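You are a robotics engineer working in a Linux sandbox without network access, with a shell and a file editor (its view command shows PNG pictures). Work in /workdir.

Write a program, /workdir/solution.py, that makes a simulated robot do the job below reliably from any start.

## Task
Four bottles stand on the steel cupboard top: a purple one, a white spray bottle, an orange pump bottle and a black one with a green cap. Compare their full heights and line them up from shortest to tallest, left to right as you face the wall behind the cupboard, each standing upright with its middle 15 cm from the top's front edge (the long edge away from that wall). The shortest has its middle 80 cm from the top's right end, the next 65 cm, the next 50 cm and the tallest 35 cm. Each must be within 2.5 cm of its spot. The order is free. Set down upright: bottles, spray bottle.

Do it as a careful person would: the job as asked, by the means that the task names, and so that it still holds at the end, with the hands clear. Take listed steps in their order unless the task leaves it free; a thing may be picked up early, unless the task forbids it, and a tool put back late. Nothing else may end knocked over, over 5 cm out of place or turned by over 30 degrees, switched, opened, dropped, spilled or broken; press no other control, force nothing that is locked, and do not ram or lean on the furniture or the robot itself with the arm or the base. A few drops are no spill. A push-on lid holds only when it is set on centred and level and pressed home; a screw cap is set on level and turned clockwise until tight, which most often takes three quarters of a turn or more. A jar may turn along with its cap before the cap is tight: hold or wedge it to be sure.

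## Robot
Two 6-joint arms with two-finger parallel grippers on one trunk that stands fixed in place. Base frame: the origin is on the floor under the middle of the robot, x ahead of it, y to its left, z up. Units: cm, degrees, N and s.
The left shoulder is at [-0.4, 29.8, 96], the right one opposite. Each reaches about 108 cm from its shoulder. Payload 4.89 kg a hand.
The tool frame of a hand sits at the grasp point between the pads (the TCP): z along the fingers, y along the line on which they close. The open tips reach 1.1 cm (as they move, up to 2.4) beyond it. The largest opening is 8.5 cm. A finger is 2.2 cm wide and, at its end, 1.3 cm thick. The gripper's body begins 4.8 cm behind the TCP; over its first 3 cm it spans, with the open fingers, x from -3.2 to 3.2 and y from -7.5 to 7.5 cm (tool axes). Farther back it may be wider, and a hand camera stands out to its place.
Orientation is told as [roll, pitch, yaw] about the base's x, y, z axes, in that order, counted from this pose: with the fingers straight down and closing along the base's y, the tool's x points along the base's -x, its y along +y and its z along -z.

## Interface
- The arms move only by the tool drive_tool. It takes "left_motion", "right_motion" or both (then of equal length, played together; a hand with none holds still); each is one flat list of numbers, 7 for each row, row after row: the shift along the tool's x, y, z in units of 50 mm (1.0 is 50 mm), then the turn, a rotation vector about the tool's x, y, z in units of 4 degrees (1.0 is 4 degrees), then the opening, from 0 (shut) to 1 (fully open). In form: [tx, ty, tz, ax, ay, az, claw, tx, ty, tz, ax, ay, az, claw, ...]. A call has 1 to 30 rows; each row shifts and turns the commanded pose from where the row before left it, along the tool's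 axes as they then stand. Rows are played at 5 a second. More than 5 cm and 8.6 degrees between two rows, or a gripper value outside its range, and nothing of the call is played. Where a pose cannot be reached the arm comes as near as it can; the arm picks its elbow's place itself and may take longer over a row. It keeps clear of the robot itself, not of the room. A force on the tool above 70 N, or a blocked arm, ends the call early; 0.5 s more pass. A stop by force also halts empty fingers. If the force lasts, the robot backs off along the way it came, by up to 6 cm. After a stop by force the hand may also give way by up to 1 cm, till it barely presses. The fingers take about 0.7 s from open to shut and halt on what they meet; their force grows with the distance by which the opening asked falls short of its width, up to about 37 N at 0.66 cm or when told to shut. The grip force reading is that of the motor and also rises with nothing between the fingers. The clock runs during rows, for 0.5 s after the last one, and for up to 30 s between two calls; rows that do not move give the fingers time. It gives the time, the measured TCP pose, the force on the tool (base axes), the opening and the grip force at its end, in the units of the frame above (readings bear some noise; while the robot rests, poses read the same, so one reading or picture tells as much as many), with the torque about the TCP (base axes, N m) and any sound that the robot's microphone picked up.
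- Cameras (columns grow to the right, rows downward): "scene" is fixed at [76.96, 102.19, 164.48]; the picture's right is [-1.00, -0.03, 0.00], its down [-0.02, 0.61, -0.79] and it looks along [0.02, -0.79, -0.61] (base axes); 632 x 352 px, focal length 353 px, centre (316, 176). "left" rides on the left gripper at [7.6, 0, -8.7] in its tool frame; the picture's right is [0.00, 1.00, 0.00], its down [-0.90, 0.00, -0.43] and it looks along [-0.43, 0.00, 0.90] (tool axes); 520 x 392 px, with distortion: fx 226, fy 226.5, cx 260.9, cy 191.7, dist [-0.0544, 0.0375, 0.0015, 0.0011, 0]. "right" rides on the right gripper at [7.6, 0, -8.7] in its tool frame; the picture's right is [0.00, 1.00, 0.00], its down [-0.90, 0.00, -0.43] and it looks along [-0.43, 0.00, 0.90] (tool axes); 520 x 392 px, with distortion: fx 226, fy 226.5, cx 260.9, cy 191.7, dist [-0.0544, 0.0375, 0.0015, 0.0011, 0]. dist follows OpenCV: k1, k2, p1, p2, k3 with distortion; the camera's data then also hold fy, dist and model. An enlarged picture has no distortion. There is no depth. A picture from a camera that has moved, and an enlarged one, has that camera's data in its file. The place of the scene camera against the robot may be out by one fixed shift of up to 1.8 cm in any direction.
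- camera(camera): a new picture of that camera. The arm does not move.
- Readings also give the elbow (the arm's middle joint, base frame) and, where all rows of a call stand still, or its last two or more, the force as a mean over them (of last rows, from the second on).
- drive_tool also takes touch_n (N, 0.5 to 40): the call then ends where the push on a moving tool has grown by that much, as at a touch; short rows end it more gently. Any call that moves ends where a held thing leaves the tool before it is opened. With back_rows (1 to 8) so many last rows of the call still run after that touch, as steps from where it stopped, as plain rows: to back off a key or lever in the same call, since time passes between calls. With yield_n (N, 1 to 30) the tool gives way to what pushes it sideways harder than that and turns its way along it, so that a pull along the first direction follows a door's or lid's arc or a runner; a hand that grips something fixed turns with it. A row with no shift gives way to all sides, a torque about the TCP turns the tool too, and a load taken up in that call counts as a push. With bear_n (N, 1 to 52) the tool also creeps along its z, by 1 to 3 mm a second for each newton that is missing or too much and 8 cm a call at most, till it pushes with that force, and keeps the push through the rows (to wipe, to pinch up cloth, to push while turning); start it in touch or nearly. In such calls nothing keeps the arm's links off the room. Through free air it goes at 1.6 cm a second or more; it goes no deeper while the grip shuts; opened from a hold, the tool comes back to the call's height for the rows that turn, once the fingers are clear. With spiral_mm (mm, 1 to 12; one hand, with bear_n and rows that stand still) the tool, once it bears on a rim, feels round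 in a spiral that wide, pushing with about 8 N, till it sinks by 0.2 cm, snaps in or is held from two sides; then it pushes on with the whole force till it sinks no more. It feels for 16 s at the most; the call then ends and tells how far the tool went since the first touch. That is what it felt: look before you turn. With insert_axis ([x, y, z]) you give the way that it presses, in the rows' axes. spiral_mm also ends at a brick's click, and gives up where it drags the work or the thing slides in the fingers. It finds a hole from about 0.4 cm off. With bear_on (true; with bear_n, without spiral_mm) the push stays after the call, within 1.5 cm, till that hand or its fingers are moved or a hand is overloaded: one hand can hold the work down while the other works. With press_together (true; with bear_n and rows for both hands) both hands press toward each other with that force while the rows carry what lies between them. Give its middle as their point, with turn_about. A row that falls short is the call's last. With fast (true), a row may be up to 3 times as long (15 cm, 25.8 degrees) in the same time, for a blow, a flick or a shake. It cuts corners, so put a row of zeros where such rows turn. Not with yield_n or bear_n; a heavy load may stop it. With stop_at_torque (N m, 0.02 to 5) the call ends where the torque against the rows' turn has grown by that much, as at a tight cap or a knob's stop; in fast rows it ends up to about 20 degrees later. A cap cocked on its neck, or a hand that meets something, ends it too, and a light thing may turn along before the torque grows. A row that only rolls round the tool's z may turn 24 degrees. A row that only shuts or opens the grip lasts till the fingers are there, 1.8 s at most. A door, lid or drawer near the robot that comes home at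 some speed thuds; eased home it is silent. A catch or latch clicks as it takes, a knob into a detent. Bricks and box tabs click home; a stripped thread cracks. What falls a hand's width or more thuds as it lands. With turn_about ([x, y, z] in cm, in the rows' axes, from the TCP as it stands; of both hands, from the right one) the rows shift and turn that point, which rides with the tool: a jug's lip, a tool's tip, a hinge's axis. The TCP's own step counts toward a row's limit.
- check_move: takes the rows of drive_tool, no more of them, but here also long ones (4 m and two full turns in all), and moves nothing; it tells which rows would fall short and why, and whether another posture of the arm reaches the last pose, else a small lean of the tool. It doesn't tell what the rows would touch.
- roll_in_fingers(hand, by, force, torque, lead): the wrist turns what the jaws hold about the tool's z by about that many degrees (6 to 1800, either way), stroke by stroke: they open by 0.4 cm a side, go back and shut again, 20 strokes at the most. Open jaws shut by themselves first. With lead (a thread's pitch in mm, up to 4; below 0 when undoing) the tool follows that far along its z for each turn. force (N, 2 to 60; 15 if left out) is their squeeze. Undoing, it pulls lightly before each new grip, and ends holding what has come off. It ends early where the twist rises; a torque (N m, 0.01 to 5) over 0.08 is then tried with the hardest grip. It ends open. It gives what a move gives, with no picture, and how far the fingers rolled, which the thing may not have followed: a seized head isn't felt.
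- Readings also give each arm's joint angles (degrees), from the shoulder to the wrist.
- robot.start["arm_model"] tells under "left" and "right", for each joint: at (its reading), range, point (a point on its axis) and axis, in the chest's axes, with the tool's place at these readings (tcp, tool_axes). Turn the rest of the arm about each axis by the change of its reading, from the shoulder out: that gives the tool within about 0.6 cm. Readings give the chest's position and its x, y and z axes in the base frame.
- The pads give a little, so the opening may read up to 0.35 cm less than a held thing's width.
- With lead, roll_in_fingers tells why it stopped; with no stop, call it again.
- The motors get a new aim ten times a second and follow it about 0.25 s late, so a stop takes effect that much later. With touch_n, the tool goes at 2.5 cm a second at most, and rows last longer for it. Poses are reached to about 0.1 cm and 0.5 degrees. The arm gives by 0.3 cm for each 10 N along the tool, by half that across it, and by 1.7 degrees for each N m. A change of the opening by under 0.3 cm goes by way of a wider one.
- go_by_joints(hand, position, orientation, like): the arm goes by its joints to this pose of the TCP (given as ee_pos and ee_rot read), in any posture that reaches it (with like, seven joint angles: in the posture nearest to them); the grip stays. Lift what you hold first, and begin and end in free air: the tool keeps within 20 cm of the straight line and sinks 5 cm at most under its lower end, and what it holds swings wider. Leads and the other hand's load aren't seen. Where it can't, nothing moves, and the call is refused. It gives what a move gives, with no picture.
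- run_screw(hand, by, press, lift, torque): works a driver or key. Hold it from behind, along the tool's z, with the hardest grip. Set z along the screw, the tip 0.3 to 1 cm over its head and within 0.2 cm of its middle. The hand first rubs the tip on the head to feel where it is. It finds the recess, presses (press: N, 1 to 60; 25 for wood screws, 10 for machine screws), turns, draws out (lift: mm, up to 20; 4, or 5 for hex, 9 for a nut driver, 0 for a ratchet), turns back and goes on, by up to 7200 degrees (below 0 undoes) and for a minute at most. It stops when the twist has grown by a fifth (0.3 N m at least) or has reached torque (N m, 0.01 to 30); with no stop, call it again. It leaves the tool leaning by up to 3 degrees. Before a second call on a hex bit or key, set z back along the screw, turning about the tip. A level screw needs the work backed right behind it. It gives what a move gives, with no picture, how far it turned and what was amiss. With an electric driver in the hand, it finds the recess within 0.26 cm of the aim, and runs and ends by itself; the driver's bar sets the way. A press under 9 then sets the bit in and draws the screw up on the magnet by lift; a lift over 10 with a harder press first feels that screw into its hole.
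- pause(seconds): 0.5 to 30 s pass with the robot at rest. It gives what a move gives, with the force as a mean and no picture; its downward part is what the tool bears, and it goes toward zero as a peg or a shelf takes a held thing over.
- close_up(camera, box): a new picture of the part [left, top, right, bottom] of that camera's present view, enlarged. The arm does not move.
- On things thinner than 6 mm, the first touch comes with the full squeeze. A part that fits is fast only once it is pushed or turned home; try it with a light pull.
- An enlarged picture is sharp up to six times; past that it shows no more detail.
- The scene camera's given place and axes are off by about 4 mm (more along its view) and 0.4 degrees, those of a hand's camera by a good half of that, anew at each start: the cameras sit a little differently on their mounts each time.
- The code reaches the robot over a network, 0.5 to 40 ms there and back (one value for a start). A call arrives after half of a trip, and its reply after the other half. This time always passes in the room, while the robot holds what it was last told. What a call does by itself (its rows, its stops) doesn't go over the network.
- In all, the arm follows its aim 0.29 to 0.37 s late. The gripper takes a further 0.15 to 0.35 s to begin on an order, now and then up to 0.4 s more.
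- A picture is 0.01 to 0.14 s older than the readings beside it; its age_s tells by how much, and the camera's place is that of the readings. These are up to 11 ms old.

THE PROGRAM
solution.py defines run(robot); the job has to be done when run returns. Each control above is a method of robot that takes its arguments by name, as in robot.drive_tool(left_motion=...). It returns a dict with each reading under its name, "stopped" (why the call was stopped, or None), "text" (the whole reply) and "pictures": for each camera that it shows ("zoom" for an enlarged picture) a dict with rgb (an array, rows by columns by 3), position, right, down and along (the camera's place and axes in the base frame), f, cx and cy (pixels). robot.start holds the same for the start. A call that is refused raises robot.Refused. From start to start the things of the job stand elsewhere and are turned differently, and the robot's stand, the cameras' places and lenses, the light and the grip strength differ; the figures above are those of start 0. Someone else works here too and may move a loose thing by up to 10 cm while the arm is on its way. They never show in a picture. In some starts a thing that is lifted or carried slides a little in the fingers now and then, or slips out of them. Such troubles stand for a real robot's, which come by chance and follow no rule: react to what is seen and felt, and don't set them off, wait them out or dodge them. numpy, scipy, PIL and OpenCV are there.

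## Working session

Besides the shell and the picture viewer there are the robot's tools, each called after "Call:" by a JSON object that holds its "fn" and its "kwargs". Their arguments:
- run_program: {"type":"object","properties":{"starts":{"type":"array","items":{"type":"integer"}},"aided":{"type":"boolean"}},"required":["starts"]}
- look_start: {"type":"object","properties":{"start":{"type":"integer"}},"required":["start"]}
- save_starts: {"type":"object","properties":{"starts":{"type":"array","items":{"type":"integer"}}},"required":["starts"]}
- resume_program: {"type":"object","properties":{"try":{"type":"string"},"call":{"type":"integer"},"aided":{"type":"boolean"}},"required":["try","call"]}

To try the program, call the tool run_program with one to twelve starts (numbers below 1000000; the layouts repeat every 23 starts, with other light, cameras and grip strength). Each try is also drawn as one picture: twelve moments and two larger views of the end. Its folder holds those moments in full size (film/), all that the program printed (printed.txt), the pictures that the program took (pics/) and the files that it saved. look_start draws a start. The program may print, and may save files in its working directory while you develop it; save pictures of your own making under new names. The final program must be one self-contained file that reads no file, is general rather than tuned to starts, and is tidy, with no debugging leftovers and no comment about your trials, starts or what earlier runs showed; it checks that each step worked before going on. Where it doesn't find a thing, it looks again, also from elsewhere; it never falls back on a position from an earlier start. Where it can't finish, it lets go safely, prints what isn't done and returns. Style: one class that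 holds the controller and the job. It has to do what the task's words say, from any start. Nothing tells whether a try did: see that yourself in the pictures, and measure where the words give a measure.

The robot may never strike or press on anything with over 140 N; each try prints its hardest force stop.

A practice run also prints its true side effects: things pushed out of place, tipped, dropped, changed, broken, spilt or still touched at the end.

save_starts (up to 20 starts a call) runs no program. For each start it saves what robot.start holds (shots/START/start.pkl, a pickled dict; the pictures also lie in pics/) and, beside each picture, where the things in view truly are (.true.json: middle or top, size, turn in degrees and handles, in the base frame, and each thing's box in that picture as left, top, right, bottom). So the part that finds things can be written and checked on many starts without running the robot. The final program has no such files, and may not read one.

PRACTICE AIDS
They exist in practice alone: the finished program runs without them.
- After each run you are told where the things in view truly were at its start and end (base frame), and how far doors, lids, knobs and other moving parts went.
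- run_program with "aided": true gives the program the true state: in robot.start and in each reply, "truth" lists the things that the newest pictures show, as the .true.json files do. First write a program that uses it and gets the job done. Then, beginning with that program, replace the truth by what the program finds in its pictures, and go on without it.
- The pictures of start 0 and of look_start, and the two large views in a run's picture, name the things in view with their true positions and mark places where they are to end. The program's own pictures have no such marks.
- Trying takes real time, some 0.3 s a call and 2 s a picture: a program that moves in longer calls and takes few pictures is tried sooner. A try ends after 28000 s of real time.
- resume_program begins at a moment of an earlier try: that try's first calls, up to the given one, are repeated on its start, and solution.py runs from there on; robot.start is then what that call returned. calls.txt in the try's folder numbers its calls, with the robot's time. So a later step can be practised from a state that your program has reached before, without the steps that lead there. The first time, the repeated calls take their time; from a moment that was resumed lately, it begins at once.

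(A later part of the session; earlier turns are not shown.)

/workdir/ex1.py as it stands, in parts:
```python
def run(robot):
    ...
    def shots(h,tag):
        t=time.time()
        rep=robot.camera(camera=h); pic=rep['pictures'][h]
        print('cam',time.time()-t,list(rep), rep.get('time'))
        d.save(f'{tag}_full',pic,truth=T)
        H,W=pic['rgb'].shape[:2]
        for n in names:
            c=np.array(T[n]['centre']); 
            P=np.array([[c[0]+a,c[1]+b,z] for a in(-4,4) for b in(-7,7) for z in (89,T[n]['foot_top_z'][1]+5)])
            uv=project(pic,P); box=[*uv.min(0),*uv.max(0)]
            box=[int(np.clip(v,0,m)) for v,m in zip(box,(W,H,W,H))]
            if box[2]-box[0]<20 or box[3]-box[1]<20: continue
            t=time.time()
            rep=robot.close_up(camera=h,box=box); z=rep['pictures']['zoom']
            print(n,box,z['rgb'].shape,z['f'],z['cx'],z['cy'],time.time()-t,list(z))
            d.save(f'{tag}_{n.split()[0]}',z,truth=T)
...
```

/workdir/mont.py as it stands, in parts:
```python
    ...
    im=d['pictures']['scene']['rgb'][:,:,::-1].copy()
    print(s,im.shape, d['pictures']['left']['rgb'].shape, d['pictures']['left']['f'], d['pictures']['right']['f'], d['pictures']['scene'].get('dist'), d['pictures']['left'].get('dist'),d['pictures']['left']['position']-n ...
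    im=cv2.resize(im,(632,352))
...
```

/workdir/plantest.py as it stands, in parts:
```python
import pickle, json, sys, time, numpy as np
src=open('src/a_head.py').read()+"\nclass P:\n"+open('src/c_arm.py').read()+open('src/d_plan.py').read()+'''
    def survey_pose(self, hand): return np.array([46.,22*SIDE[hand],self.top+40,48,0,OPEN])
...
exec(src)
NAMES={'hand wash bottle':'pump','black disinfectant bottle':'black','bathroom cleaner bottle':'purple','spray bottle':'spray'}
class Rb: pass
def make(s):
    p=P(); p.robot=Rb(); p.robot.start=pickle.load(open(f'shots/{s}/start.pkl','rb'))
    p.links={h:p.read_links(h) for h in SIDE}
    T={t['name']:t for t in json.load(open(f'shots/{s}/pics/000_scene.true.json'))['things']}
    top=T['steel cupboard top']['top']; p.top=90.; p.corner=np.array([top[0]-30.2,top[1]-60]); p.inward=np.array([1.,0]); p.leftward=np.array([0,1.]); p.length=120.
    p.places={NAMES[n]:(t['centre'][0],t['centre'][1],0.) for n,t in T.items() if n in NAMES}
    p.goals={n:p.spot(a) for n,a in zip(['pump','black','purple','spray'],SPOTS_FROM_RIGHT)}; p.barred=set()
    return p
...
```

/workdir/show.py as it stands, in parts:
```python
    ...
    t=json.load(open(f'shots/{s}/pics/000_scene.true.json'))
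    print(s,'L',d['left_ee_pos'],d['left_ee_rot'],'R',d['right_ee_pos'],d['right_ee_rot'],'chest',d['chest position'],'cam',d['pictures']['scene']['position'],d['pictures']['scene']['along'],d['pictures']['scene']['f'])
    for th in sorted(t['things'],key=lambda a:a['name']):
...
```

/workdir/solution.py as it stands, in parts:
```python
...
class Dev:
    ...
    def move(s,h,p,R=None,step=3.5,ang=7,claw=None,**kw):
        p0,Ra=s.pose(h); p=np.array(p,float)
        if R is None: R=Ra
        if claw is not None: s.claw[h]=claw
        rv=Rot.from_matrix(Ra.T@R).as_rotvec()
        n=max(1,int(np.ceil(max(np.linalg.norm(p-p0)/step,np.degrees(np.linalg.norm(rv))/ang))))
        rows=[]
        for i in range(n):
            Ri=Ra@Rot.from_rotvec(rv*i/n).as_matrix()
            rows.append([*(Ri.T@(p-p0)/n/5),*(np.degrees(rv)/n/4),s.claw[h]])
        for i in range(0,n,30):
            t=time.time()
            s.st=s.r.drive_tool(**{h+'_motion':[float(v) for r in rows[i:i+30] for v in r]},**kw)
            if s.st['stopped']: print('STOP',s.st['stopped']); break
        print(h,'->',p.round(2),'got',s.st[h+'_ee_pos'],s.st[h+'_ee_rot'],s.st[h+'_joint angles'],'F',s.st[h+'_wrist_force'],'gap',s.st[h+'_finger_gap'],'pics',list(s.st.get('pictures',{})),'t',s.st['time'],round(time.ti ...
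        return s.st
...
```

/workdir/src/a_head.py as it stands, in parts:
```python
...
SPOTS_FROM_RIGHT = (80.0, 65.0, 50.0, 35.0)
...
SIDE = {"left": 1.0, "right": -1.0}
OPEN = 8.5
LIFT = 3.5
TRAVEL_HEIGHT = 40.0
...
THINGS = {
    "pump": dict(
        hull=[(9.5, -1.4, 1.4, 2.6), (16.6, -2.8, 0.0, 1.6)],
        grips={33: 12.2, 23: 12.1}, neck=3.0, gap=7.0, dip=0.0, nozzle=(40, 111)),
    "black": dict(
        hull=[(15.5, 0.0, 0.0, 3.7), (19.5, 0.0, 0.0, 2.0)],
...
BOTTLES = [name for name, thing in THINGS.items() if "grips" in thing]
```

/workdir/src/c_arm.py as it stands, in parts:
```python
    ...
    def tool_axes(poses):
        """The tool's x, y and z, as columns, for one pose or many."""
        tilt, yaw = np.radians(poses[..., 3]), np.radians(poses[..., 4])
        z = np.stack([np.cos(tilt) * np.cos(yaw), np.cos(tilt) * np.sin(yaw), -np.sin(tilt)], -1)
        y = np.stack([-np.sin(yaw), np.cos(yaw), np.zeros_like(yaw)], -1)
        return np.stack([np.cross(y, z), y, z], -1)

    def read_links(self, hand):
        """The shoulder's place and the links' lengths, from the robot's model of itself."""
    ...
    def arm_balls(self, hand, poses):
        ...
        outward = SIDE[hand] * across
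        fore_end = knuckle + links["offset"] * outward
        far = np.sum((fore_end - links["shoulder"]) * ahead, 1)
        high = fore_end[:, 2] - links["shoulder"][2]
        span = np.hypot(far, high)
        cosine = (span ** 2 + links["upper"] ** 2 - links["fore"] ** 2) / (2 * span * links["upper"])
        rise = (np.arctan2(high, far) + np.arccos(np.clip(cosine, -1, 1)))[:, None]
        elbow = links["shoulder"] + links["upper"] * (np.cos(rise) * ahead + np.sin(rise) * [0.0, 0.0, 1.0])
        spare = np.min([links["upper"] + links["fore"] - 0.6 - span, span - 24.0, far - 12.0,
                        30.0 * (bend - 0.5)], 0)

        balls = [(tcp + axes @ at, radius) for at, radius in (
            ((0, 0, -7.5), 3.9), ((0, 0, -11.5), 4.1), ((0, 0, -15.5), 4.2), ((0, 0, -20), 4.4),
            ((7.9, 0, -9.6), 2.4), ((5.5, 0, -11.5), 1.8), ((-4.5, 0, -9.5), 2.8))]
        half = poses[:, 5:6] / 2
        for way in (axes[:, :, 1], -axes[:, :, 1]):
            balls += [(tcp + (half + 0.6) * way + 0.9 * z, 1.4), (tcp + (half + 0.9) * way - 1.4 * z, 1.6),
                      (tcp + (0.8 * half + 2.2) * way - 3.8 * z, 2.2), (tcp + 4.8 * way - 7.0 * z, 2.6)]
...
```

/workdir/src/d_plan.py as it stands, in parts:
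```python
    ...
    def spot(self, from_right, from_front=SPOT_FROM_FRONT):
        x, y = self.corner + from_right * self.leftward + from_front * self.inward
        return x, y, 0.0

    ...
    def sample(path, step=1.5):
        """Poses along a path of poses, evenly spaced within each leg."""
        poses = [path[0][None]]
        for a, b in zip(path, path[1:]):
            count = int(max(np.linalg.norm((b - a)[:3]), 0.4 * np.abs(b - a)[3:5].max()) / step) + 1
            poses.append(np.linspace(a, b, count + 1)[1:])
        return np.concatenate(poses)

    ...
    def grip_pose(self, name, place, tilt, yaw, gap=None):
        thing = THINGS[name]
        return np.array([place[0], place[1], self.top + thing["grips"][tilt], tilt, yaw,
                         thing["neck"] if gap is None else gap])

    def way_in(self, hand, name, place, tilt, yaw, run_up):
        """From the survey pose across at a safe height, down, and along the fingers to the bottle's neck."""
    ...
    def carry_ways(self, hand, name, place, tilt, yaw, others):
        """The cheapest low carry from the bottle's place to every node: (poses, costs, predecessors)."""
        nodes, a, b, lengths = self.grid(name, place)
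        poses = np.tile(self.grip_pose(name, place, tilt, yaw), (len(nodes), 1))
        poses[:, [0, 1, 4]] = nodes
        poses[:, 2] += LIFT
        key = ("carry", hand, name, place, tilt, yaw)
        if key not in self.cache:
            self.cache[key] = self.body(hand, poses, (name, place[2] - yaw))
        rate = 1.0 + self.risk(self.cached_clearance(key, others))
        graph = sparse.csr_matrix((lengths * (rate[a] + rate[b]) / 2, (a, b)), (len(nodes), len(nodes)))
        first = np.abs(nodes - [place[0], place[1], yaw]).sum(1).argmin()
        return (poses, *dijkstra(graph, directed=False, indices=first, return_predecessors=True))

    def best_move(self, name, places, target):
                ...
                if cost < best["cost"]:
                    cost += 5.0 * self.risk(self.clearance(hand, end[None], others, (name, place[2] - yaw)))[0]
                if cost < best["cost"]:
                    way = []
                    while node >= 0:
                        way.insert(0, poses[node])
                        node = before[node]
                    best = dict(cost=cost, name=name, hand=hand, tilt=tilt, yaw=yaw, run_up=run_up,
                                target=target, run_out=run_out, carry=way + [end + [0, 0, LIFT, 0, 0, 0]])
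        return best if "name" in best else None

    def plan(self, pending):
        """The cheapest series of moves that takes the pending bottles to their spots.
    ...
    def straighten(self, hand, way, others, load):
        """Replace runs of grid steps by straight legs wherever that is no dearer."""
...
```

```bash
cd /workdir && python3 - <<'E'
s=open('src/c_arm.py').read()
s=s.replace('''links["fore"] - 0.6 - span, span - 24.0, far - 12.0,
                        30.0''','''links["fore"] - 0.5 - np.hypot(far, high + LIFT), span - 24.0,
                        far - 12.0, 30.0''')
open('src/c_arm.py','w').write(s)
s=open('src/d_plan.py').read()
s=s.replace("        poses[:, 2] += LIFT\n","").replace("[end + [0, 0, LIFT, 0, 0, 0]]","[end]")
open('src/d_plan.py','w').write(s)
E
cat > src/b_move.py <<'E'


class BottleRow:
    """The controller and the job."""

    def __init__(self, robot):
        self.robot = robot
        self.state = dict(robot.start)
        self.links = {hand: self.read_links(hand) for hand in SIDE}
        self.aim, self.pose = {}, {}
        for hand in SIDE:
            self.take_measured_pose(hand, OPEN)
        self.top = robot.start["chest position"][2] - 6.0
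        self.corner = self.inward = self.leftward = self.length = None
        self.places, self.goals, self.cache, self.barred = {}, {}, {}, set()

    # ---------------------------------------------------------------- moving

    def call(self, control, **arguments):
        reply = getattr(self.robot, control)(**arguments)
        self.state.update(reply)
        return reply

    def measured(self, hand):
        turn = Rotation.from_euler("xyz", self.state[hand + "_ee_rot"], degrees=True)
        return np.array(self.state[hand + "_ee_pos"], float), turn.as_matrix() * [-1.0, 1.0, -1.0]

    def take_measured_pose(self, hand, gap):
        position, axes = self.aim[hand] = self.measured(hand)
        yaw = np.arctan2(-axes[0, 1], axes[1, 1])
        tilt = np.arctan2(-axes[2, 2], axes[0, 2] * np.cos(yaw) + axes[1, 2] * np.sin(yaw))
        self.pose[hand] = np.array([*position, np.degrees(tilt), np.degrees(yaw), gap])

    def rows(self, hand, poses):
        """The rows that lead from the commanded pose through the poses."""
        position, axes = self.aim[hand]
        rows = []
        for pose, to in zip(poses, self.tool_axes(poses)):
            turn = Rotation.from_matrix(axes.T @ to).as_rotvec(degrees=True)
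            rows += [*((pose[:3] - position) @ axes / 5.0), *(turn / 4.0), np.clip(pose[5] / OPEN, 0.0, 1.0)]
            position, axes = pose[:3], to
        return {hand + "_motion": [float(value) for value in rows]}

    def move(self, hand, goal, step=3.5, **options):
        """Go straight to a pose, easing in and out, by at most step cm a row. True if it got there."""
        start = self.pose[hand]
        way = goal - start
        if np.abs(way).max() < 0.02:
            return True
        count = int(max(np.linalg.norm(way[:3]) / step, np.linalg.norm(way[3:5]) / min(6.5, 2.5 * step))) + 3
        speeds = np.minimum(np.minimum(np.arange(1, count + 1), np.arange(count, 0, -1)), 2.0)
        poses = start + np.outer(np.cumsum(speeds) / speeds.sum(), way)
        for part in np.array_split(poses, -(-count // 30)):
            reply = self.call("drive_tool", **self.rows(hand, part), **options)
            self.pose[hand], self.aim[hand] = part[-1], (part[-1, :3], self.tool_axes(part[-1]))
            position = self.measured(hand)[0]
            if reply["stopped"] and "row's line" in reply["stopped"]:
                share = (position - start[:3]) @ way[:3] / max(way[:3] @ way[:3], 1e-9)
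                self.pose[hand] = start + share * way
                self.aim[hand] = (self.pose[hand][:3], self.tool_axes(self.pose[hand]))
                return False
            if reply["stopped"] or np.linalg.norm(position - part[-1, :3]) > 1.2:
                self.take_measured_pose(hand, part[-1, 5])
                return False
        return True

    def set_gap(self, hand, gap):
        self.pose[hand] = np.append(self.pose[hand][:5], gap)
        reply = self.call("drive_tool", **{hand + "_motion": [0.0] * 6 + [gap / OPEN]})
        if reply["stopped"]:
            self.take_measured_pose(hand, gap)

    def shifted(self, hand, up=0.0, back=0.0, gap=None):
        pose = self.pose[hand].copy()
        pose[:3] += [0.0, 0.0, up] - back * self.tool_axes(pose)[:, 2]
        pose[5] = pose[5] if gap is None else gap
        return pose

    def survey_pose(self, hand):
        return np.array([46.0, 22.0 * SIDE[hand], self.top + TRAVEL_HEIGHT, 48.0, 0.0, OPEN])

    def rest_pose(self, hand):
        return np.array([50.0, 52.0 * SIDE[hand], self.top + TRAVEL_HEIGHT + 4, 48.0, -12.0 * SIDE[hand], OPEN])

E
cat > src/dev_job1.py <<'E'
    # dev job on truth
    def look(self, cam, tag):
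        rep=self.robot.camera(camera=cam); pic=dict(rep['pictures'][cam])
        self.update_truth(rep)
        ok,buf=cv2.imencode('.png',pic.pop('rgb'))
        self.log.append(dict(tag=tag,cam=cam,pic=pic,png=buf,truth=dict(self.T),seen=[t['name'] for t in rep['truth']],pose={h:self.pose[h].copy() for h in SIDE},gap={h:self.state[h+'_finger_gap'] for h in SIDE}))
    def update_truth(self,rep):
        for t in rep.get('truth',[]):
            old=self.T.get(t['name'])
            if old and t['name'] in NAMES and NAMES[t['name']]!=self.held and np.linalg.norm(np.subtract(old['centre'],t['centre']))>0.6:
                print('   !!! MOVED',t['name'],old['centre'],old['yaw'],'->',t['centre'],t['yaw'],t['tilt'],'at',self.state['time'],'hands',self.state['left_ee_pos'],self.state['right_ee_pos'])
            self.T[t['name']]=t
    def tr(self,name): return self.T[[k for k,v in NAMES.items() if v==name][0]]
    def true_place(self,name):
        t=self.tr(name); return (t['centre'][0],t['centre'][1],0. if name=='black' else t['yaw']-90.)
    def st(self,hand,name,tag):
        t=self.tr(name); s=self.state
        print(f"   {tag:8s} t={s['time']} tcp",s[hand+'_ee_pos'],'err',np.round(np.array(s[hand+'_ee_pos'])-self.pose[hand][:3],2),'F',s[hand+'_wrist_force'],'gap',s[hand+'_finger_gap'],'| rel',np.round(np.array(t['centre'][:2])-s[hand+'_ee_pos'][:2],1),'foot',t['foot_top_z'][0],'hang',round(s[hand+'_ee_pos'][2]-t['foot_top_z'][0],1),'tilt',t['tilt'],'yaw',t['yaw'],s['stopped'] or '')
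    def survey(self):
        for h in SIDE: self.move(h,self.survey_pose(h))
        self.call('pause',seconds=0.5)
        for c in ('left','right','scene'): self.look(c,'survey')
        self.places={n:self.true_place(n) for n in BOTTLES}
    def fetch(self,m):
        name,hand,tilt,yaw=m['name'],m['hand'],m['tilt'],m['yaw']; th=THINGS[name]
        other='left' if hand=='right' else 'right'
        print('MOVE',name,hand,tilt,yaw,m['run_up'],np.round(m['target'],1))
        self.move(other,self.rest_pose(other))
        place=self.places[name]; others={k:v for k,v in self.places.items() if k!=name}
        way=self.way_in(hand,name,place,tilt,yaw,m['run_up'])
        near=way[3].copy(); near[:3]-=7*self.tool_axes(near)[:,2]
        for k,(p,step) in enumerate(((way[1],3.5),(way[2],3.),(near,2.5),(way[3],1.2))):
            self.move(hand,p,step); self.look(hand,f'in{k}:{name}')
            if k==1: self.look(other,'rest')
            self.st(hand,name,f'in{k}')
            if any(np.hypot(*np.subtract(self.true_place(n),self.places[n])[:2])>0.6 for n in BOTTLES):
                for q in way[:max(k,1)][::-1]: self.move(hand,q)
                return
        self.grip(hand,name,tilt)
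        path=self.straighten(hand,m['carry'],others,(name,place[2]-yaw))
        ref=th['grips'][tilt]
        for p in self.sample(path,12.):
            for again in range(4):
                q=p.copy(); q[2]+=LIFT; q[5]=0
                if self.pose[hand][2]<q[2]-1: self.move(hand,self.shifted(hand,up=q[2]-self.pose[hand][2]),0.8)
                ok=self.move(hand,q,1.8); self.look(hand,'carry:'+name); self.st(hand,name,'carry')
                t=self.tr(name); hang=self.state[hand+'_ee_pos'][2]-t['foot_top_z'][0]
                if t['tilt']>30: print('FELL'); self.held=None; self.set_gap(hand,OPEN); self.move(hand,self.shifted(hand,up=20)); return 'fell'
                if ok and hang<ref+1 and self.state[hand+'_finger_gap']>2: break
                print('   !!! SLID',name,round(hang-ref,1),self.state['stopped'])
                if self.state[hand+'_finger_gap']>2: self.move(hand,self.shifted(hand,up=-LIFT-1),0.4,touch_n=2.0)
                self.set_gap(hand,th['gap']); self.look(hand,'regrip:'+name); self.st(hand,name,'opened')
                g=self.grip_pose(name,self.true_place(name),tilt,self.pose[hand][4],th['gap']); g[2]-=th['dip']
                self.move(hand,g,0.6); self.grip(hand,name,tilt)
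        self.move(hand,self.shifted(hand,up=-LIFT-1),0.4,touch_n=2.0); self.look(hand,'down:'+name); self.st(hand,name,'down')
        if th['dip']:
            self.set_gap(hand,3.8); self.move(hand,self.shifted(hand,up=-0.5,gap=4.2),0.3); self.move(hand,self.shifted(hand,up=0.5-th['dip'],gap=th['gap']),0.3)
        else: self.set_gap(hand,th['gap'])
        self.look(hand,'open:'+name); self.held=None
        out=self.way_in(hand,name,m['target'],tilt,path[-1][4],m['run_out'])
        self.move(hand,out[2],2.); self.look(hand,'out:'+name); self.st(hand,name,'out'); self.move(hand,out[1])
    def grip(self,hand,name,tilt):
        th=THINGS[name]; self.held=name
        if th['dip']:
            self.move(hand,self.shifted(hand,up=th['dip']-0.6,gap=4.3),0.3); self.st(hand,name,'rise1')
            p=self.shifted(hand,gap=3.7); p[2]=self.top+th['grips'][tilt]; self.move(hand,p,0.3); self.st(hand,name,'rise2')
        self.set_gap(hand,0.); self.look(hand,'shut:'+name); self.st(hand,name,'shut')
    def run(self):
        self.T={}; self.log=[]; self.held=None; self.update_truth(self.robot.start)
        try:
            for h in SIDE:
                s=SIDE[h]
                self.move(h,self.shifted(h,up=135-self.pose[h][2]))
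                for k,p in enumerate(([68,42*s,135,95,0,OPEN],[52,30*s,138,80,0,OPEN])):
                    self.move(h,np.array(p,float)); self.call('pause',seconds=.5); self.look(h,f'edge{k}')
                self.move(h,self.survey_pose(h))
            top=self.T['steel cupboard top']['top']; self.corner=np.array([top[0]-30.2,top[1]-60]); self.inward=np.array([1.,0]); self.leftward=np.array([0,1.]); self.length=120.
            self.goals={n:self.spot(a) for n,a in zip(['pump','black','purple','spray'],SPOTS_FROM_RIGHT)}
            for i in range(9):
                self.survey()
                pending=[n for n in BOTTLES if np.hypot(*np.subtract(self.places[n],self.goals[n])[:2])>1.5]
                if not pending: print('DONE'); break
                moves=self.plan(pending)
                if not moves: print('NO PLAN'); break
                if self.fetch(moves[0])=='fell': self.survey(); break
        finally:
            import pickle; pickle.dump(self.log,open('log.pkl','wb'))
NAMES={'hand wash bottle':'pump','black disinfectant bottle':'black','bathroom cleaner bottle':'purple','spray bottle':'spray'}
def run(robot): BottleRow(robot).run()
E
cat src/a_head.py src/b_move.py src/c_arm.py src/d_plan.py src/dev_job1.py > solution.py; python3 -c "import solution"; python3 plantest.py | cut -c1-200
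```

```text
{'shoulder': array([ 6.  , 41.99, 96.  ]), 'upper': np.float64(42.49928180302349), 'fore': np.float64(39.20512054730424), 'wrist': np.float64(9.999207068463031), 'offset': np.float64(13.398507), 'tool
[[ 32.28371  -39.808937 129.33214 ]] [32.0, -39.17, 129.58] [12.28891004]
[[ -0.5808364  12.441161  125.828636 ]] [0.21, 12.14, 125.86] [-11.25837553]
0 OK 6.0s w3.1 | pum l t33 y0>0 r22 L37 c6.8 | spr r t22 y0>0 r22 L38 c5.5 | pur l t32 y0>0 r22 L67 c3.6 | bla r t58 y-20>-20 r22 L62 c3.1 
1 OK 7.7s w2.5 | spr l t22 y0>0 r22 L51 c4.0 | pum l t33 y0>0 r22 L37 c6.6 | pur l t32 y-10>-10 r22 L51 c2.5 | bla r t58 y0>0 r22 L51 c2.7 
2 OK 11.6s w1.9 | pum r t33 y20>20 r22 L83 c2.4 | spr r t22 y0>0 r22 L37 c3.4 | bla l t58 y-50>-50 r22 L28 c1.9 | pur l t58 y0>0 r22 L47 c3.7 
3 OK 18.3s w2.9 | pum l t33 y-20>-20 r22 L45 c3.5 | bla r t32 y0>0 r22 L34 c4.9 | pur* r t32 y10>10 r22 L51 c3.1 | spr r t22 y0>0 r22 L40 c3.0 | pur r t32 y0>0 r22 L44 c2.9 
4 OK 11.2s w1.7 | bla r t32 y10>10 r22 L56 c3.4 | spr l t22 y-30>-30 r22 L87 c1.7 | pum l t33 y-10>-10 r22 L48 c1.8 | pur l t45 y0>0 r22 L44 c3.6 
5 OK 7.2s w2.4 | pur l t32 y0>0 r22 L36 c8.4 | pum l t33 y0>0 r22 L51 c3.3 | spr r t22 y10>10 r22 L14 c3.6 | bla r t58 y-10>-10 r22 L51 c2.4 
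6 OK 11.2s w2.7 | spr l t22 y0>0 r22 L10 c2.7 | pum l t33 y0>0 r22 L29 c3.2 | pur l t45 y0>0 r22 L32 c3.0 | bla r t58 y-10>-10 r22 L66 c3.2 
7 OK 19.7s w2.0 | pum l t33 y0>0 r22 L31 c3.6 | bla l t32 y0>0 r22 L27 c4.9 | pur l t32 y0>0 r22 L68 c2.8 | spr* l t22 y-30>-20 r9 L38 c2.0 | spr l t22 y0>0 r22 L84 c2.4 
8 OK 5.3s w2.1 | pum l t33 y0>0 r22 L21 c9.9 | bla r t32 y0>0 r22 L31 c4.9 | pur l t58 y0>0 r22 L71 c4.0 | spr l t22 y0>0 r22 L99 c2.1 
9 OK 34.2s w1.4 | pur l t32 y0>0 r22 L43 c6.3 | bla* r t32 y0>0 r22 L20 c7.1 | pum r t33 y0>0 r15 L75 c1.8 | spr l t22 y10>0 r22 L52 c1.4 | bla r t32 y0>0 r22 L60 c2.4 
10 OK 9.3s w2.7 | spr l t22 y0>0 r22 L20 c6.1 | pur l t32 y0>0 r22 L50 c4.1 | pum r t33 y10>10 r22 L99 c2.7 | bla r t58 y0>0 r22 L70 c3.0 
11 OK 11.4s w3.2 | pum r t33 y10>10 r22 L55 c3.2 | spr r t22 y0>0 r22 L34 c8.1 | pur l t45 y0>0 r22 L43 c3.2 | bla r t58 y-10>-10 r22 L69 c3.4 
12 OK 8.1s w2.2 | pur l t32 y0>0 r22 L43 c9.9 | spr l t22 y0>0 r22 L74 c2.7 | pum l t33 y-20>-20 r22 L31 c4.9 | bla r t58 y50>50 r22 L67 c2.2 
13 OK 7.6s w1.8 | pum l t33 y0>0 r22 L15 c9.9 | pur l t32 y0>0 r22 L38 c4.5 | spr l t22 y-10>-10 r22 L83 c1.8 | bla r t58 y-20>-20 r22 L53 c2.6 
14 OK 4.9s w2.4 | spr r t22 y0>0 r22 L31 c8.4 | pur l t32 y0>0 r22 L33 c4.1 | bla r t58 y0>0 r22 L73 c2.9 | pum r t33 y0>0 r22 L91 c2.4 
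15 OK 3.5s w1.9 | pum r t33 y10>10 r22 L67 c3.3 | spr l t22 y0>0 r22 L11 c7.4 | bla r t20 y50>50 r22 L90 c1.9 | pur l t45 y0>0 r22 L49 c3.3 
16 OK 4.3s w1.4 | pum l t33 y0>0 r22 L43 c4.9 | spr l t22 y0>0 r22 L89 c2.0 | pur l t32 y0>0 r22 L55 c3.4 | bla l t32 y-30>-30 r22 L28 c1.4 
17 OK 9.2s w2.4 | pum l t33 y-30>-30 r22 L33 c3.0 | bla* r t32 y0>0 r22 L14 c3.5 | spr l t22 y0>0 r22 L25 c4.7 | pur l t32 y0>0 r15 L58 c3.2 | bla r t32 y0>0 r22 L60 c2.4 
18 OK 5.5s w1.8 | spr l t22 y0>0 r22 L43 c4.4 | pur l t32 y0>0 r22 L40 c4.1 | pum l t33 y-20>-20 r22 L40 c4.7 | bla r t32 y10>10 r22 L54 c1.8 
19 OK 5.5s w2.6 | pum l t33 y0>0 r22 L48 c7.2 | spr r t22 y10>10 r22 L40 c3.0 | bla r t58 y0>0 r22 L57 c3.1 | pur l t32 y0>0 r22 L53 c2.6 
20 OK 7.1s w1.7 | pum l t33 y0>0 r22 L29 c8.8 | spr l t22 y-30>-30 r22 L47 c1.7 | bla l t32 y-10>-10 r22 L30 c2.8 | pur l t45 y0>0 r22 L53 c3.3 
21 OK 8.5s w1.4 | pum l t33 y0>0 r22 L10 c9.9 | bla l t32 y0>0 r22 L29 c4.9 | pur l t58 y0>0 r22 L50 c3.4 | spr* l t22 y-30>-30 r22 L31 c1.4 | spr l t22 y0>0 r22 L84 c2.4 
22 OK 7.6s w1.1 | pur l t32 y0>0 r22 L43 c10.4 | spr l t22 y-10>-10 r22 L83 c1.1 | pum l t33 y0>0 r22 L29 c7.8 | bla r t58 y30>30 r22 L46 c1.9 
```

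Call:
{"fn": "run_program", "kwargs": {"starts": [20,1], "aided": true}}

```text
start 20: the program ran to its end; ended at 140 s after 100 calls; force stops 0; side effects: pine tipped; spray tipped; picture: runs/005_start20/film.png
truly, at the start (base frame, cm): hand wash bottle middle [75.7, -8.0, 96.8], turned 90.0 degrees; steel cupboard top top [84.2, 0.0, 90.0], turned -90.0 degrees; black disinfectant bottle middle [92.0, -14.9, 99.5], turned -15.0 degrees; bathroom cleaner bottle middle [95.3, 31.3, 101.5], turned 90.0 degrees; spray bottle middle [85.1, 18.0, 103.5], turned 90.0 degrees; spray bottle trigger middle [85.1, 14.4, 112.5], turned to -0.0 degrees (shut 0.0, open 20.0); hand wash bottle pump middle [75.7, -9.0, 105.8], slid to -0.0 (shut 0.0, open 1.3)
truly, at the end (base frame, cm): hand wash bottle middle [68.9, 20.1, 96.8], turned 116.0 degrees; steel cupboard top top [84.2, 0.0, 90.0], turned -90.0 degrees; black disinfectant bottle middle [102.4, -9.4, 93.7], turned -65.0 degrees; bathroom cleaner bottle middle [95.3, 31.3, 101.5], turned 90.0 degrees; spray bottle middle [86.2, -20.6, 92.7], turned 85.0 degrees; hand wash bottle pump middle [69.4, 19.2, 105.8], slid to -0.0 (shut 0.0, open 1.3)
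truly, parts that move: spray bottle trigger turns from 0 (shut) to 20 (open) degrees: -0 at the start, -0 to -0 on the way, -0 at the end; hand wash bottle pump slides from 0 (shut) to 13 (open) mm: -0 at the start, -0 to -0 on the way, -0 at the end
ng 26.0 tilt 0 yaw 90.0 
   in2      t=103.5 tcp [79.5, 21.33, 110.37] err [ 0.02  0.08 -0.05] F [0.3, -0.6, -0.1] gap 6.45 | rel [ 5.6 -3.3] foot 90.0 hang 20.4 tilt 0 yaw 90.0 
   in3      t=105.8 tcp [85.08, 18.11, 107.7] err [-0.02  0.11 -0.1 ] F [0.1, -0.8, 0.0] gap 6.45 | rel [ 0.  -0.1] foot 90.0 hang 17.7 tilt 0 yaw 90.0 
   rise1    t=107.8 tcp [85.11, 18.16, 108.37] err [ 0.01  0.16 -0.13] F [-0.7, -0.1, 0.7] gap 4.28 | rel [-0.  -0.2] foot 90.0 hang 18.4 tilt 0 yaw 90.0 
   rise2    t=109.5 tcp [85.13, 18.15, 108.96] err [ 0.03  0.15 -0.14] F [-0.4, 0.7, -0.2] gap 3.82 | rel [-0.  -0.1] foot 90.0 hang 19.0 tilt 0 yaw 90.0 
   shut     t=111.0 tcp [85.14, 18.19, 108.98] err [ 0.04  0.19 -0.12] F [0.1, 2.5, 0.0] gap 3.04 | rel [-0.  -0.2] foot 90.0 hang 19.0 tilt 0 yaw 90.0 
   carry    t=113.4 tcp [85.06, 18.06, 112.52] err [-0.04  0.06 -0.08] F [0.2, -0.3, -8.2] gap 3.04 | rel [-0.1 -0.2] foot 93.5 hang 19.0 tilt 0 yaw 90.0 
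   carry    t=115.3 tcp [85.06, 18.15, 112.53] err [-0.04  0.15 -0.07] F [0.6, -0.1, -8.3] gap 3.04 | rel [-0.1 -0.2] foot 93.5 hang 19.0 tilt 0 yaw 80.0 
   carry    t=117.2 tcp [85.12, 12.12, 112.54] err [ 0.02  0.12 -0.06] F [0.3, 0.6, -8.6] gap 3.04 | rel [-0.1 -0.2] foot 93.6 hang 18.9 tilt 0 yaw 80.0 
   carry    t=118.9 tcp [85.2, 9.06, 112.42] err [ 0.1   0.06 -0.18] F [0.2, 0.6, -7.7] gap 3.04 | rel [-0.1 -0.3] foot 93.4 hang 19.0 tilt 0 yaw 90.0 
   carry    t=121.0 tcp [80.67, 1.68, 112.54] err [ 0.07  0.18 -0.06] F [-0.7, 0.0, -8.0] gap 3.04 | rel [-0.1 -0.2] foot 93.5 hang 19.0 tilt 0 yaw 95.0 
   carry    t=123.2 tcp [76.05, -5.82, 112.44] err [-0.05  0.18 -0.16] F [0.3, 0.2, -7.7] gap 3.04 | rel [-0.  -0.2] foot 93.4 hang 19.0 tilt 0 yaw 100.0 
   carry    t=125.5 tcp [72.64, -15.44, 112.46] err [ 0.09  0.06 -0.14] F [-0.3, 0.3, -7.6] gap 3.04 | rel [-0.  -0.2] foot 93.5 hang 19.0 tilt 0 yaw 95.0 
   !!! MOVED black disinfectant bottle [92.0, -14.9, 99.5] -15.0 -> [94.7, -13.9, 100.0] -15.0 17 at 127.8 hands [69.22, -24.94, 112.68] [49.87, -51.99, 133.98]
   carry    t=127.8 tcp [69.22, -24.94, 112.68] err [0.22 0.06 0.08] F [1.6, 0.2, -1.0] gap 0.0 | rel [13.   5.2] foot 88.8 hang 23.9 tilt 61 yaw 105.0 
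FELL
   !!! MOVED black disinfectant bottle [94.7, -13.9, 100.0] -15.0 -> [102.4, -9.4, 93.7] -65.0 90 at 140.0 hands [46.11, 21.94, 129.88] [46.05, -22.03, 129.99]
   !!! MOVED spray bottle [82.2, -19.7, 99.1] 105.0 -> [86.2, -20.6, 92.7] 85.0 91 at 140.0 hands [46.11, 21.94, 129.88] [46.05, -22.03, 129.99]

start 1: the program ran to its end; ended at 248 s after 187 calls; force stops 0; side effects: none; picture: runs/005_start1/film.png
truly, at the start (base frame, cm): hand wash bottle middle [94.2, -1.9, 96.8], turned 90.0 degrees; steel cupboard top top [84.2, 5.0, 90.0], turned -90.0 degrees; black disinfectant bottle middle [87.0, -32.5, 99.5], turned 51.0 degrees; bathroom cleaner bottle middle [109.5, 26.1, 101.5], turned 90.0 degrees; spray bottle middle [98.5, 21.9, 103.5], turned 90.0 degrees; bottle cap middle [87.0, -32.5, 108.4], turned 51.0 degrees; spray bottle trigger middle [98.5, 18.3, 112.5], turned to -0.0 degrees (shut 0.0, open 20.0)
truly, at the end (base frame, cm): hand wash bottle middle [69.2, 24.9, 96.8], turned 90.0 degrees; steel cupboard top top [84.2, 5.0, 90.0], turned -90.0 degrees; black disinfectant bottle middle [69.4, 10.0, 99.5], turned 51.0 degrees; bathroom cleaner bottle middle [69.0, -5.1, 101.5], turned 91.0 degrees; spray bottle middle [69.0, -20.1, 103.5], turned 90.0 degrees; spray bottle trigger middle [69.0, -23.7, 112.5], turned to -0.0 degrees (shut 0.0, open 20.0); hand wash bottle pump middle [69.2, 24.0, 105.8], slid to -0.0 (shut 0.0, open 1.3); bottle cap middle [69.0, -5.1, 111.6], turned 91.0 degrees; bottle cap middle [69.4, 10.0, 108.4], turned 51.0 degrees
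truly, parts that move: spray bottle trigger turns from 0 (shut) to 20 (open) degrees: -0 at the start, -0 to -0 on the way, -0 at the end; hand wash bottle pump slides from 0 (shut) to 13 (open) mm: -0 at the start, -0 to -0 on the way, -0 at the end
ng 37.5 tilt 0 yaw 51.0 
   in2      t=205.7 tcp [84.02, -32.45, 114.67] err [ 0.73  0.05 -0.16] F [-0.5, -0.1, 0.0] gap 7.53 | rel [ 3. -0.] foot 90.0 hang 24.7 tilt 0 yaw 51.0 
   in3      t=208.0 tcp [87.8, -32.58, 108.91] err [ 0.8  -0.08  0.02] F [-0.2, 0.5, 0.3] gap 7.53 | rel [-0.8  0.1] foot 90.0 hang 18.9 tilt 0 yaw 51.0 
   shut     t=209.7 tcp [87.8, -32.56, 108.93] err [ 0.8  -0.06  0.04] F [0.0, 1.1, 0.2] gap 3.06 | rel [-0.8  0.1] foot 90.0 hang 18.9 tilt 0 yaw 52.0 
   carry    t=212.1 tcp [87.73, -32.65, 112.29] err [ 0.73 -0.15 -0.1 ] F [0.0, -0.3, -4.9] gap 3.06 | rel [-0.7  0. ] foot 93.3 hang 19.0 tilt 0 yaw 52.0 
   carry    t=214.2 tcp [87.9, -32.68, 112.25] err [ 0.9  -0.18 -0.14] F [-0.6, 0.4, -5.7] gap 3.06 | rel [-0.7  0.3] foot 93.3 hang 19.0 tilt 0 yaw 31.0 
   carry    t=216.4 tcp [87.84, -32.53, 112.17] err [ 0.84 -0.03 -0.22] F [0.6, 0.8, -4.9] gap 3.06 | rel [-0.5  0.5] foot 93.2 hang 19.0 tilt 0 yaw 11.0 
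   carry    t=218.5 tcp [87.83, -24.62, 112.17] err [ 0.83 -0.12 -0.22] F [-0.2, 0.6, -4.7] gap 3.06 | rel [-0.5  0.5] foot 93.2 hang 19.0 tilt 0 yaw 11.0 
   carry    t=220.6 tcp [87.92, -16.68, 112.08] err [ 0.92 -0.18 -0.31] F [0.2, -0.1, -5.0] gap 3.06 | rel [-0.6  0.5] foot 93.1 hang 19.0 tilt 0 yaw 11.0 
   carry    t=222.7 tcp [88.12, -8.7, 112.2] err [ 1.12 -0.2  -0.19] F [-0.6, -0.5, -4.9] gap 3.06 | rel [-0.6  0.5] foot 93.2 hang 19.0 tilt 0 yaw 11.0 
   carry    t=225.2 tcp [82.05, 0.33, 112.11] err [ 1.05 -0.17 -0.28] F [0.2, -0.6, -4.8] gap 3.06 | rel [-0.5  0.5] foot 93.1 hang 19.0 tilt 0 yaw 11.0 
   carry    t=227.3 tcp [76.01, 6.36, 112.12] err [ 1.01 -0.14 -0.27] F [-0.6, -0.5, -5.2] gap 3.06 | rel [-0.5  0.4] foot 93.2 hang 18.9 tilt 0 yaw 11.0 
   carry    t=229.4 tcp [73.07, 8.23, 112.17] err [ 1.07 -0.02 -0.22] F [0.0, -0.6, -5.1] gap 3.06 | rel [-0.7  0.4] foot 93.2 hang 19.0 tilt 0 yaw 31.0 
   carry    t=231.5 tcp [70.09, 10.05, 112.06] err [ 1.09  0.05 -0.33] F [0.7, 0.0, -5.4] gap 3.06 | rel [-0.8 -0.1] foot 93.1 hang 19.0 tilt 0 yaw 51.0 
   down     t=234.6 tcp [70.25, 10.04, 108.93] err [1.25 0.04 0.  ] F [0.6, -1.1, -2.9] gap 3.06 | rel [-0.8 -0. ] foot 90.0 hang 18.9 tilt 0 yaw 51.0 stopped in row 12 (right hand): the force on the tool changed by as much as was asked; the commanded pose now lies on the row's line, as far along as the tool got
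   out      t=239.5 tcp [58.54, 10.26, 127.39] err [0. 0. 0.] F [-0.2, -0.9, 0.7] gap 7.48 | rel [10.9 -0.3] foot 90.0 hang 37.4 tilt 0 yaw 51.0 
DONE
```

```bash
cd /workdir; cut -c1-230 runs/005_start20/printed.txt | head -48; grep -E 'MOVE|!!!|in3|down' runs/005_start1/printed.txt | cut -c1-170; ls runs/005_start20/pics | tail -12
```

```text
MOVE pump left 33 0.0 22.0 [69. 20.  0.]
   in0      t=41.5 tcp [57.48, -7.88, 129.87] err [ 0.23  0.12 -0.13] F [0.0, -0.1, -0.6] gap 7.03 | rel [18.2 -0.1] foot 90.0 hang 39.9 tilt 0 yaw 90.0 
   in1      t=43.8 tcp [57.34, -7.98, 114.17] err [ 0.09  0.02 -0.01] F [-0.4, 1.1, -0.3] gap 7.03 | rel [18.4 -0. ] foot 90.0 hang 24.2 tilt 0 yaw 90.0 
   in2      t=46.2 tcp [69.87, -7.92, 106.03] err [0.04 0.08 0.02] F [0.4, 0.0, 0.2] gap 7.03 | rel [ 5.8 -0.1] foot 90.0 hang 16.0 tilt 0 yaw 90.0 
   in3      t=48.5 tcp [75.73, -7.92, 102.18] err [ 0.03  0.08 -0.02] F [-0.5, -0.5, -0.4] gap 7.03 | rel [-0.  -0.1] foot 90.0 hang 12.2 tilt 0 yaw 90.0 
   shut     t=50.0 tcp [75.74, -7.93, 102.19] err [ 0.04  0.07 -0.01] F [-0.3, -1.5, -1.1] gap 3.04 | rel [-0.  -0.1] foot 90.0 hang 12.2 tilt 0 yaw 90.0 
   carry    t=52.1 tcp [75.81, -7.8, 105.64] err [ 0.11  0.2  -0.06] F [0.5, -0.6, -2.4] gap 3.01 | rel [-0.  -0.2] foot 91.7 hang 13.9 tilt 2 yaw 96.0 
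   !!! SLID pump 1.7 None
   opened   t=55.8 tcp [75.77, -7.86, 103.87] err [ 0.07  0.14 -0.01] F [-0.3, 0.9, -1.6] gap 7.07 | rel [-0.4 -1.4] foot 90.0 hang 13.9 tilt 0 yaw 112.0 
   shut     t=59.4 tcp [75.33, -9.07, 102.23] err [-0.07  0.23  0.03] F [0.7, -0.2, 0.3] gap 3.02 | rel [ 0.1 -0.1] foot 90.0 hang 12.2 tilt 1 yaw 112.0 
   carry    t=62.8 tcp [75.65, -7.84, 105.71] err [-0.05  0.16  0.01] F [-0.1, 0.4, -3.1] gap 3.02 | rel [ 0.  -0.1] foot 93.1 hang 12.6 tilt 0 yaw 116.0 
   carry    t=65.1 tcp [73.56, 1.46, 105.78] err [0.09 0.13 0.08] F [0.0, -0.5, -3.1] gap 3.02 | rel [0. 0.] foot 93.2 hang 12.6 tilt 0 yaw 116.0 
   carry    t=67.4 tcp [71.36, 10.77, 105.81] err [0.13 0.1  0.11] F [-0.2, -0.1, -3.1] gap 3.02 | rel [0. 0.] foot 93.2 hang 12.6 tilt 0 yaw 116.0 
   carry    t=69.7 tcp [68.99, 20.09, 105.69] err [-0.01  0.09 -0.01] F [0.6, -0.8, -3.0] gap 3.02 | rel [0. 0.] foot 93.1 hang 12.6 tilt 0 yaw 116.0 
   down     t=72.7 tcp [69.05, 20.18, 102.62] err [0.05 0.18 0.  ] F [-0.8, -0.8, -3.9] gap 3.02 | rel [-0.  0.] foot 90.0 hang 12.6 tilt 0 yaw 116.0 stopped in row 12 (left hand): the force on the tool changed by as much as was a
   out      t=78.4 tcp [50.65, 19.89, 114.29] err [ 0.1  -0.11  0.11] F [0.1, 1.1, -0.5] gap 6.98 | rel [18.3  0.2] foot 90.0 hang 24.3 tilt 0 yaw 116.0 
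MOVE spray left 22 -30.0 22.0 [ 69. -25.   0.]
   in0      t=98.8 tcp [67.49, 28.18, 130.0] err [ 0.06 -0.02  0.  ] F [0.8, -0.2, 0.4] gap 6.45 | rel [ 17.6 -10.2] foot 90.0 hang 40.0 tilt 0 yaw 90.0 
   in1      t=100.9 tcp [67.52, 28.27, 115.99] err [ 0.09  0.07 -0.05] F [-0.1, -0.5, 0.1] gap 6.45 | rel [ 17.6 -10.3] foot 90.0 hang 26.0 tilt 0 yaw 90.0 
   in2      t=103.5 tcp [79.5, 21.33, 110.37] err [ 0.02  0.08 -0.05] F [0.3, -0.6, -0.1] gap 6.45 | rel [ 5.6 -3.3] foot 90.0 hang 20.4 tilt 0 yaw 90.0 
   in3      t=105.8 tcp [85.08, 18.11, 107.7] err [-0.02  0.11 -0.1 ] F [0.1, -0.8, 0.0] gap 6.45 | rel [ 0.  -0.1] foot 90.0 hang 17.7 tilt 0 yaw 90.0 
   rise1    t=107.8 tcp [85.11, 18.16, 108.37] err [ 0.01  0.16 -0.13] F [-0.7, -0.1, 0.7] gap 4.28 | rel [-0.  -0.2] foot 90.0 hang 18.4 tilt 0 yaw 90.0 
   rise2    t=109.5 tcp [85.13, 18.15, 108.96] err [ 0.03  0.15 -0.14] F [-0.4, 0.7, -0.2] gap 3.82 | rel [-0.  -0.1] foot 90.0 hang 19.0 tilt 0 yaw 90.0 
   shut     t=111.0 tcp [85.14, 18.19, 108.98] err [ 0.04  0.19 -0.12] F [0.1, 2.5, 0.0] gap 3.04 | rel [-0.  -0.2] foot 90.0 hang 19.0 tilt 0 yaw 90.0 
   carry    t=113.4 tcp [85.06, 18.06, 112.52] err [-0.04  0.06 -0.08] F [0.2, -0.3, -8.2] gap 3.04 | rel [-0.1 -0.2] foot 93.5 hang 19.0 tilt 0 yaw 90.0 
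   carry    t=115.3 tcp [85.06, 18.15, 112.53] err [-0.04  0.15 -0.07] F [0.6, -0.1, -8.3] gap 3.04 | rel [-0.1 -0.2] foot 93.5 hang 19.0 tilt 0 yaw 80.0 
   carry    t=117.2 tcp [85.12, 12.12, 112.54] err [ 0.02  0.12 -0.06] F [0.3, 0.6, -8.6] gap 3.04 | rel [-0.1 -0.2] foot 93.6 hang 18.9 tilt 0 yaw 80.0 
   carry    t=118.9 tcp [85.2, 9.06, 112.42] err [ 0.1   0.06 -0.18] F [0.2, 0.6, -7.7] gap 3.04 | rel [-0.1 -0.3] foot 93.4 hang 19.0 tilt 0 yaw 90.0 
   carry    t=121.0 tcp [80.67, 1.68, 112.54] err [ 0.07  0.18 -0.06] F [-0.7, 0.0, -8.0] gap 3.04 | rel [-0.1 -0.2] foot 93.5 hang 19.0 tilt 0 yaw 95.0 
   carry    t=123.2 tcp [76.05, -5.82, 112.44] err [-0.05  0.18 -0.16] F [0.3, 0.2, -7.7] gap 3.04 | rel [-0.  -0.2] foot 93.4 hang 19.0 tilt 0 yaw 100.0 
   carry    t=125.5 tcp [72.64, -15.44, 112.46] err [ 0.09  0.06 -0.14] F [-0.3, 0.3, -7.6] gap 3.04 | rel [-0.  -0.2] foot 93.5 hang 19.0 tilt 0 yaw 95.0 
   !!! MOVED black disinfectant bottle [92.0, -14.9, 99.5] -15.0 -> [94.7, -13.9, 100.0] -15.0 17 at 127.8 hands [69.22, -24.94, 112.68] [49.87, -51.99, 133.98]
   carry    t=127.8 tcp [69.22, -24.94, 112.68] err [0.22 0.06 0.08] F [1.6, 0.2, -1.0] gap 0.0 | rel [13.   5.2] foot 88.8 hang 23.9 tilt 61 yaw 105.0 
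FELL
   !!! MOVED black disinfectant bottle [94.7, -13.9, 100.0] -15.0 -> [102.4, -9.4, 93.7] -65.0 90 at 140.0 hands [46.11, 21.94, 129.88] [46.05, -22.03, 129.99]
   !!! MOVED spray bottle [82.2, -19.7, 99.1] 105.0 -> [86.2, -20.6, 92.7] 85.0 91 at 140.0 hands [46.11, 21.94, 129.88] [46.05, -22.03, 129.99]
MOVE spray left 22 0.0 22.0 [ 69. -20.   0.]
   in3      t=44.1 tcp [98.66, 21.8, 107.66] err [ 0.16 -0.1  -0.13] F [0.0, -0.1, 0.0] gap 6.45 | rel [-0.2  0.1] foot 90.0 hang 17.7 tilt 0 yaw 90.0 
   down     t=66.9 tcp [69.05, -20.04, 109.02] err [ 0.05 -0.04  0.  ] F [-0.7, 0.0, -6.5] gap 3.11 | rel [-0.  -0.2] foot 90.0 hang 19.0 tilt 1 yaw 90.0 stopped in row 1
MOVE pump left 33 0.0 22.0 [69. 25.  0.]
   in3      t=104.4 tcp [94.16, -1.92, 102.01] err [-0.04 -0.02 -0.18] F [0.3, -0.6, -0.6] gap 6.97 | rel [0. 0.] foot 90.0 hang 12.0 tilt 0 yaw 90.0 
   down     t=120.4 tcp [69.13, 24.93, 102.03] err [ 0.13 -0.07  0.  ] F [0.1, -1.3, -2.6] gap 3.05 | rel [ 0.1 -0. ] foot 90.0 hang 12.0 tilt 0 yaw 90.0 stopped in row 1
MOVE purple left 32 -10.0 22.0 [69. -5.  0.]
   in3      t=149.8 tcp [109.47, 26.09, 111.55] err [-0.03 -0.01  0.06] F [-0.5, -0.3, 0.1] gap 7.59 | rel [0. 0.] foot 90.0 hang 21.5 tilt 0 yaw 90.0 
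   !!! SLID purple 2.5 None
   down     t=180.2 tcp [69.06, -5.16, 111.64] err [ 0.06 -0.16  0.  ] F [0.1, -1.0, -4.0] gap 3.44 | rel [-0.1  0.1] foot 90.0 hang 21.6 tilt 0 yaw 91.0 stopped in row 1
MOVE black right 58 0.0 22.0 [69. 10.  0.]
   in3      t=208.0 tcp [87.8, -32.58, 108.91] err [ 0.8  -0.08  0.02] F [-0.2, 0.5, 0.3] gap 7.53 | rel [-0.8  0.1] foot 90.0 hang 18.9 tilt 0 yaw 51.0 
   down     t=234.6 tcp [70.25, 10.04, 108.93] err [1.25 0.04 0.  ] F [0.6, -1.1, -2.9] gap 3.06 | rel [-0.8 -0. ] foot 90.0 hang 18.9 tilt 0 yaw 51.0 stopped in row 12 (
106_left.json
106_left.png
108_left.json
108_left.png
110_left.json
110_left.png
118_left.json
118_left.png
119_right.json
119_right.png
120_scene.json
120_scene.png
```

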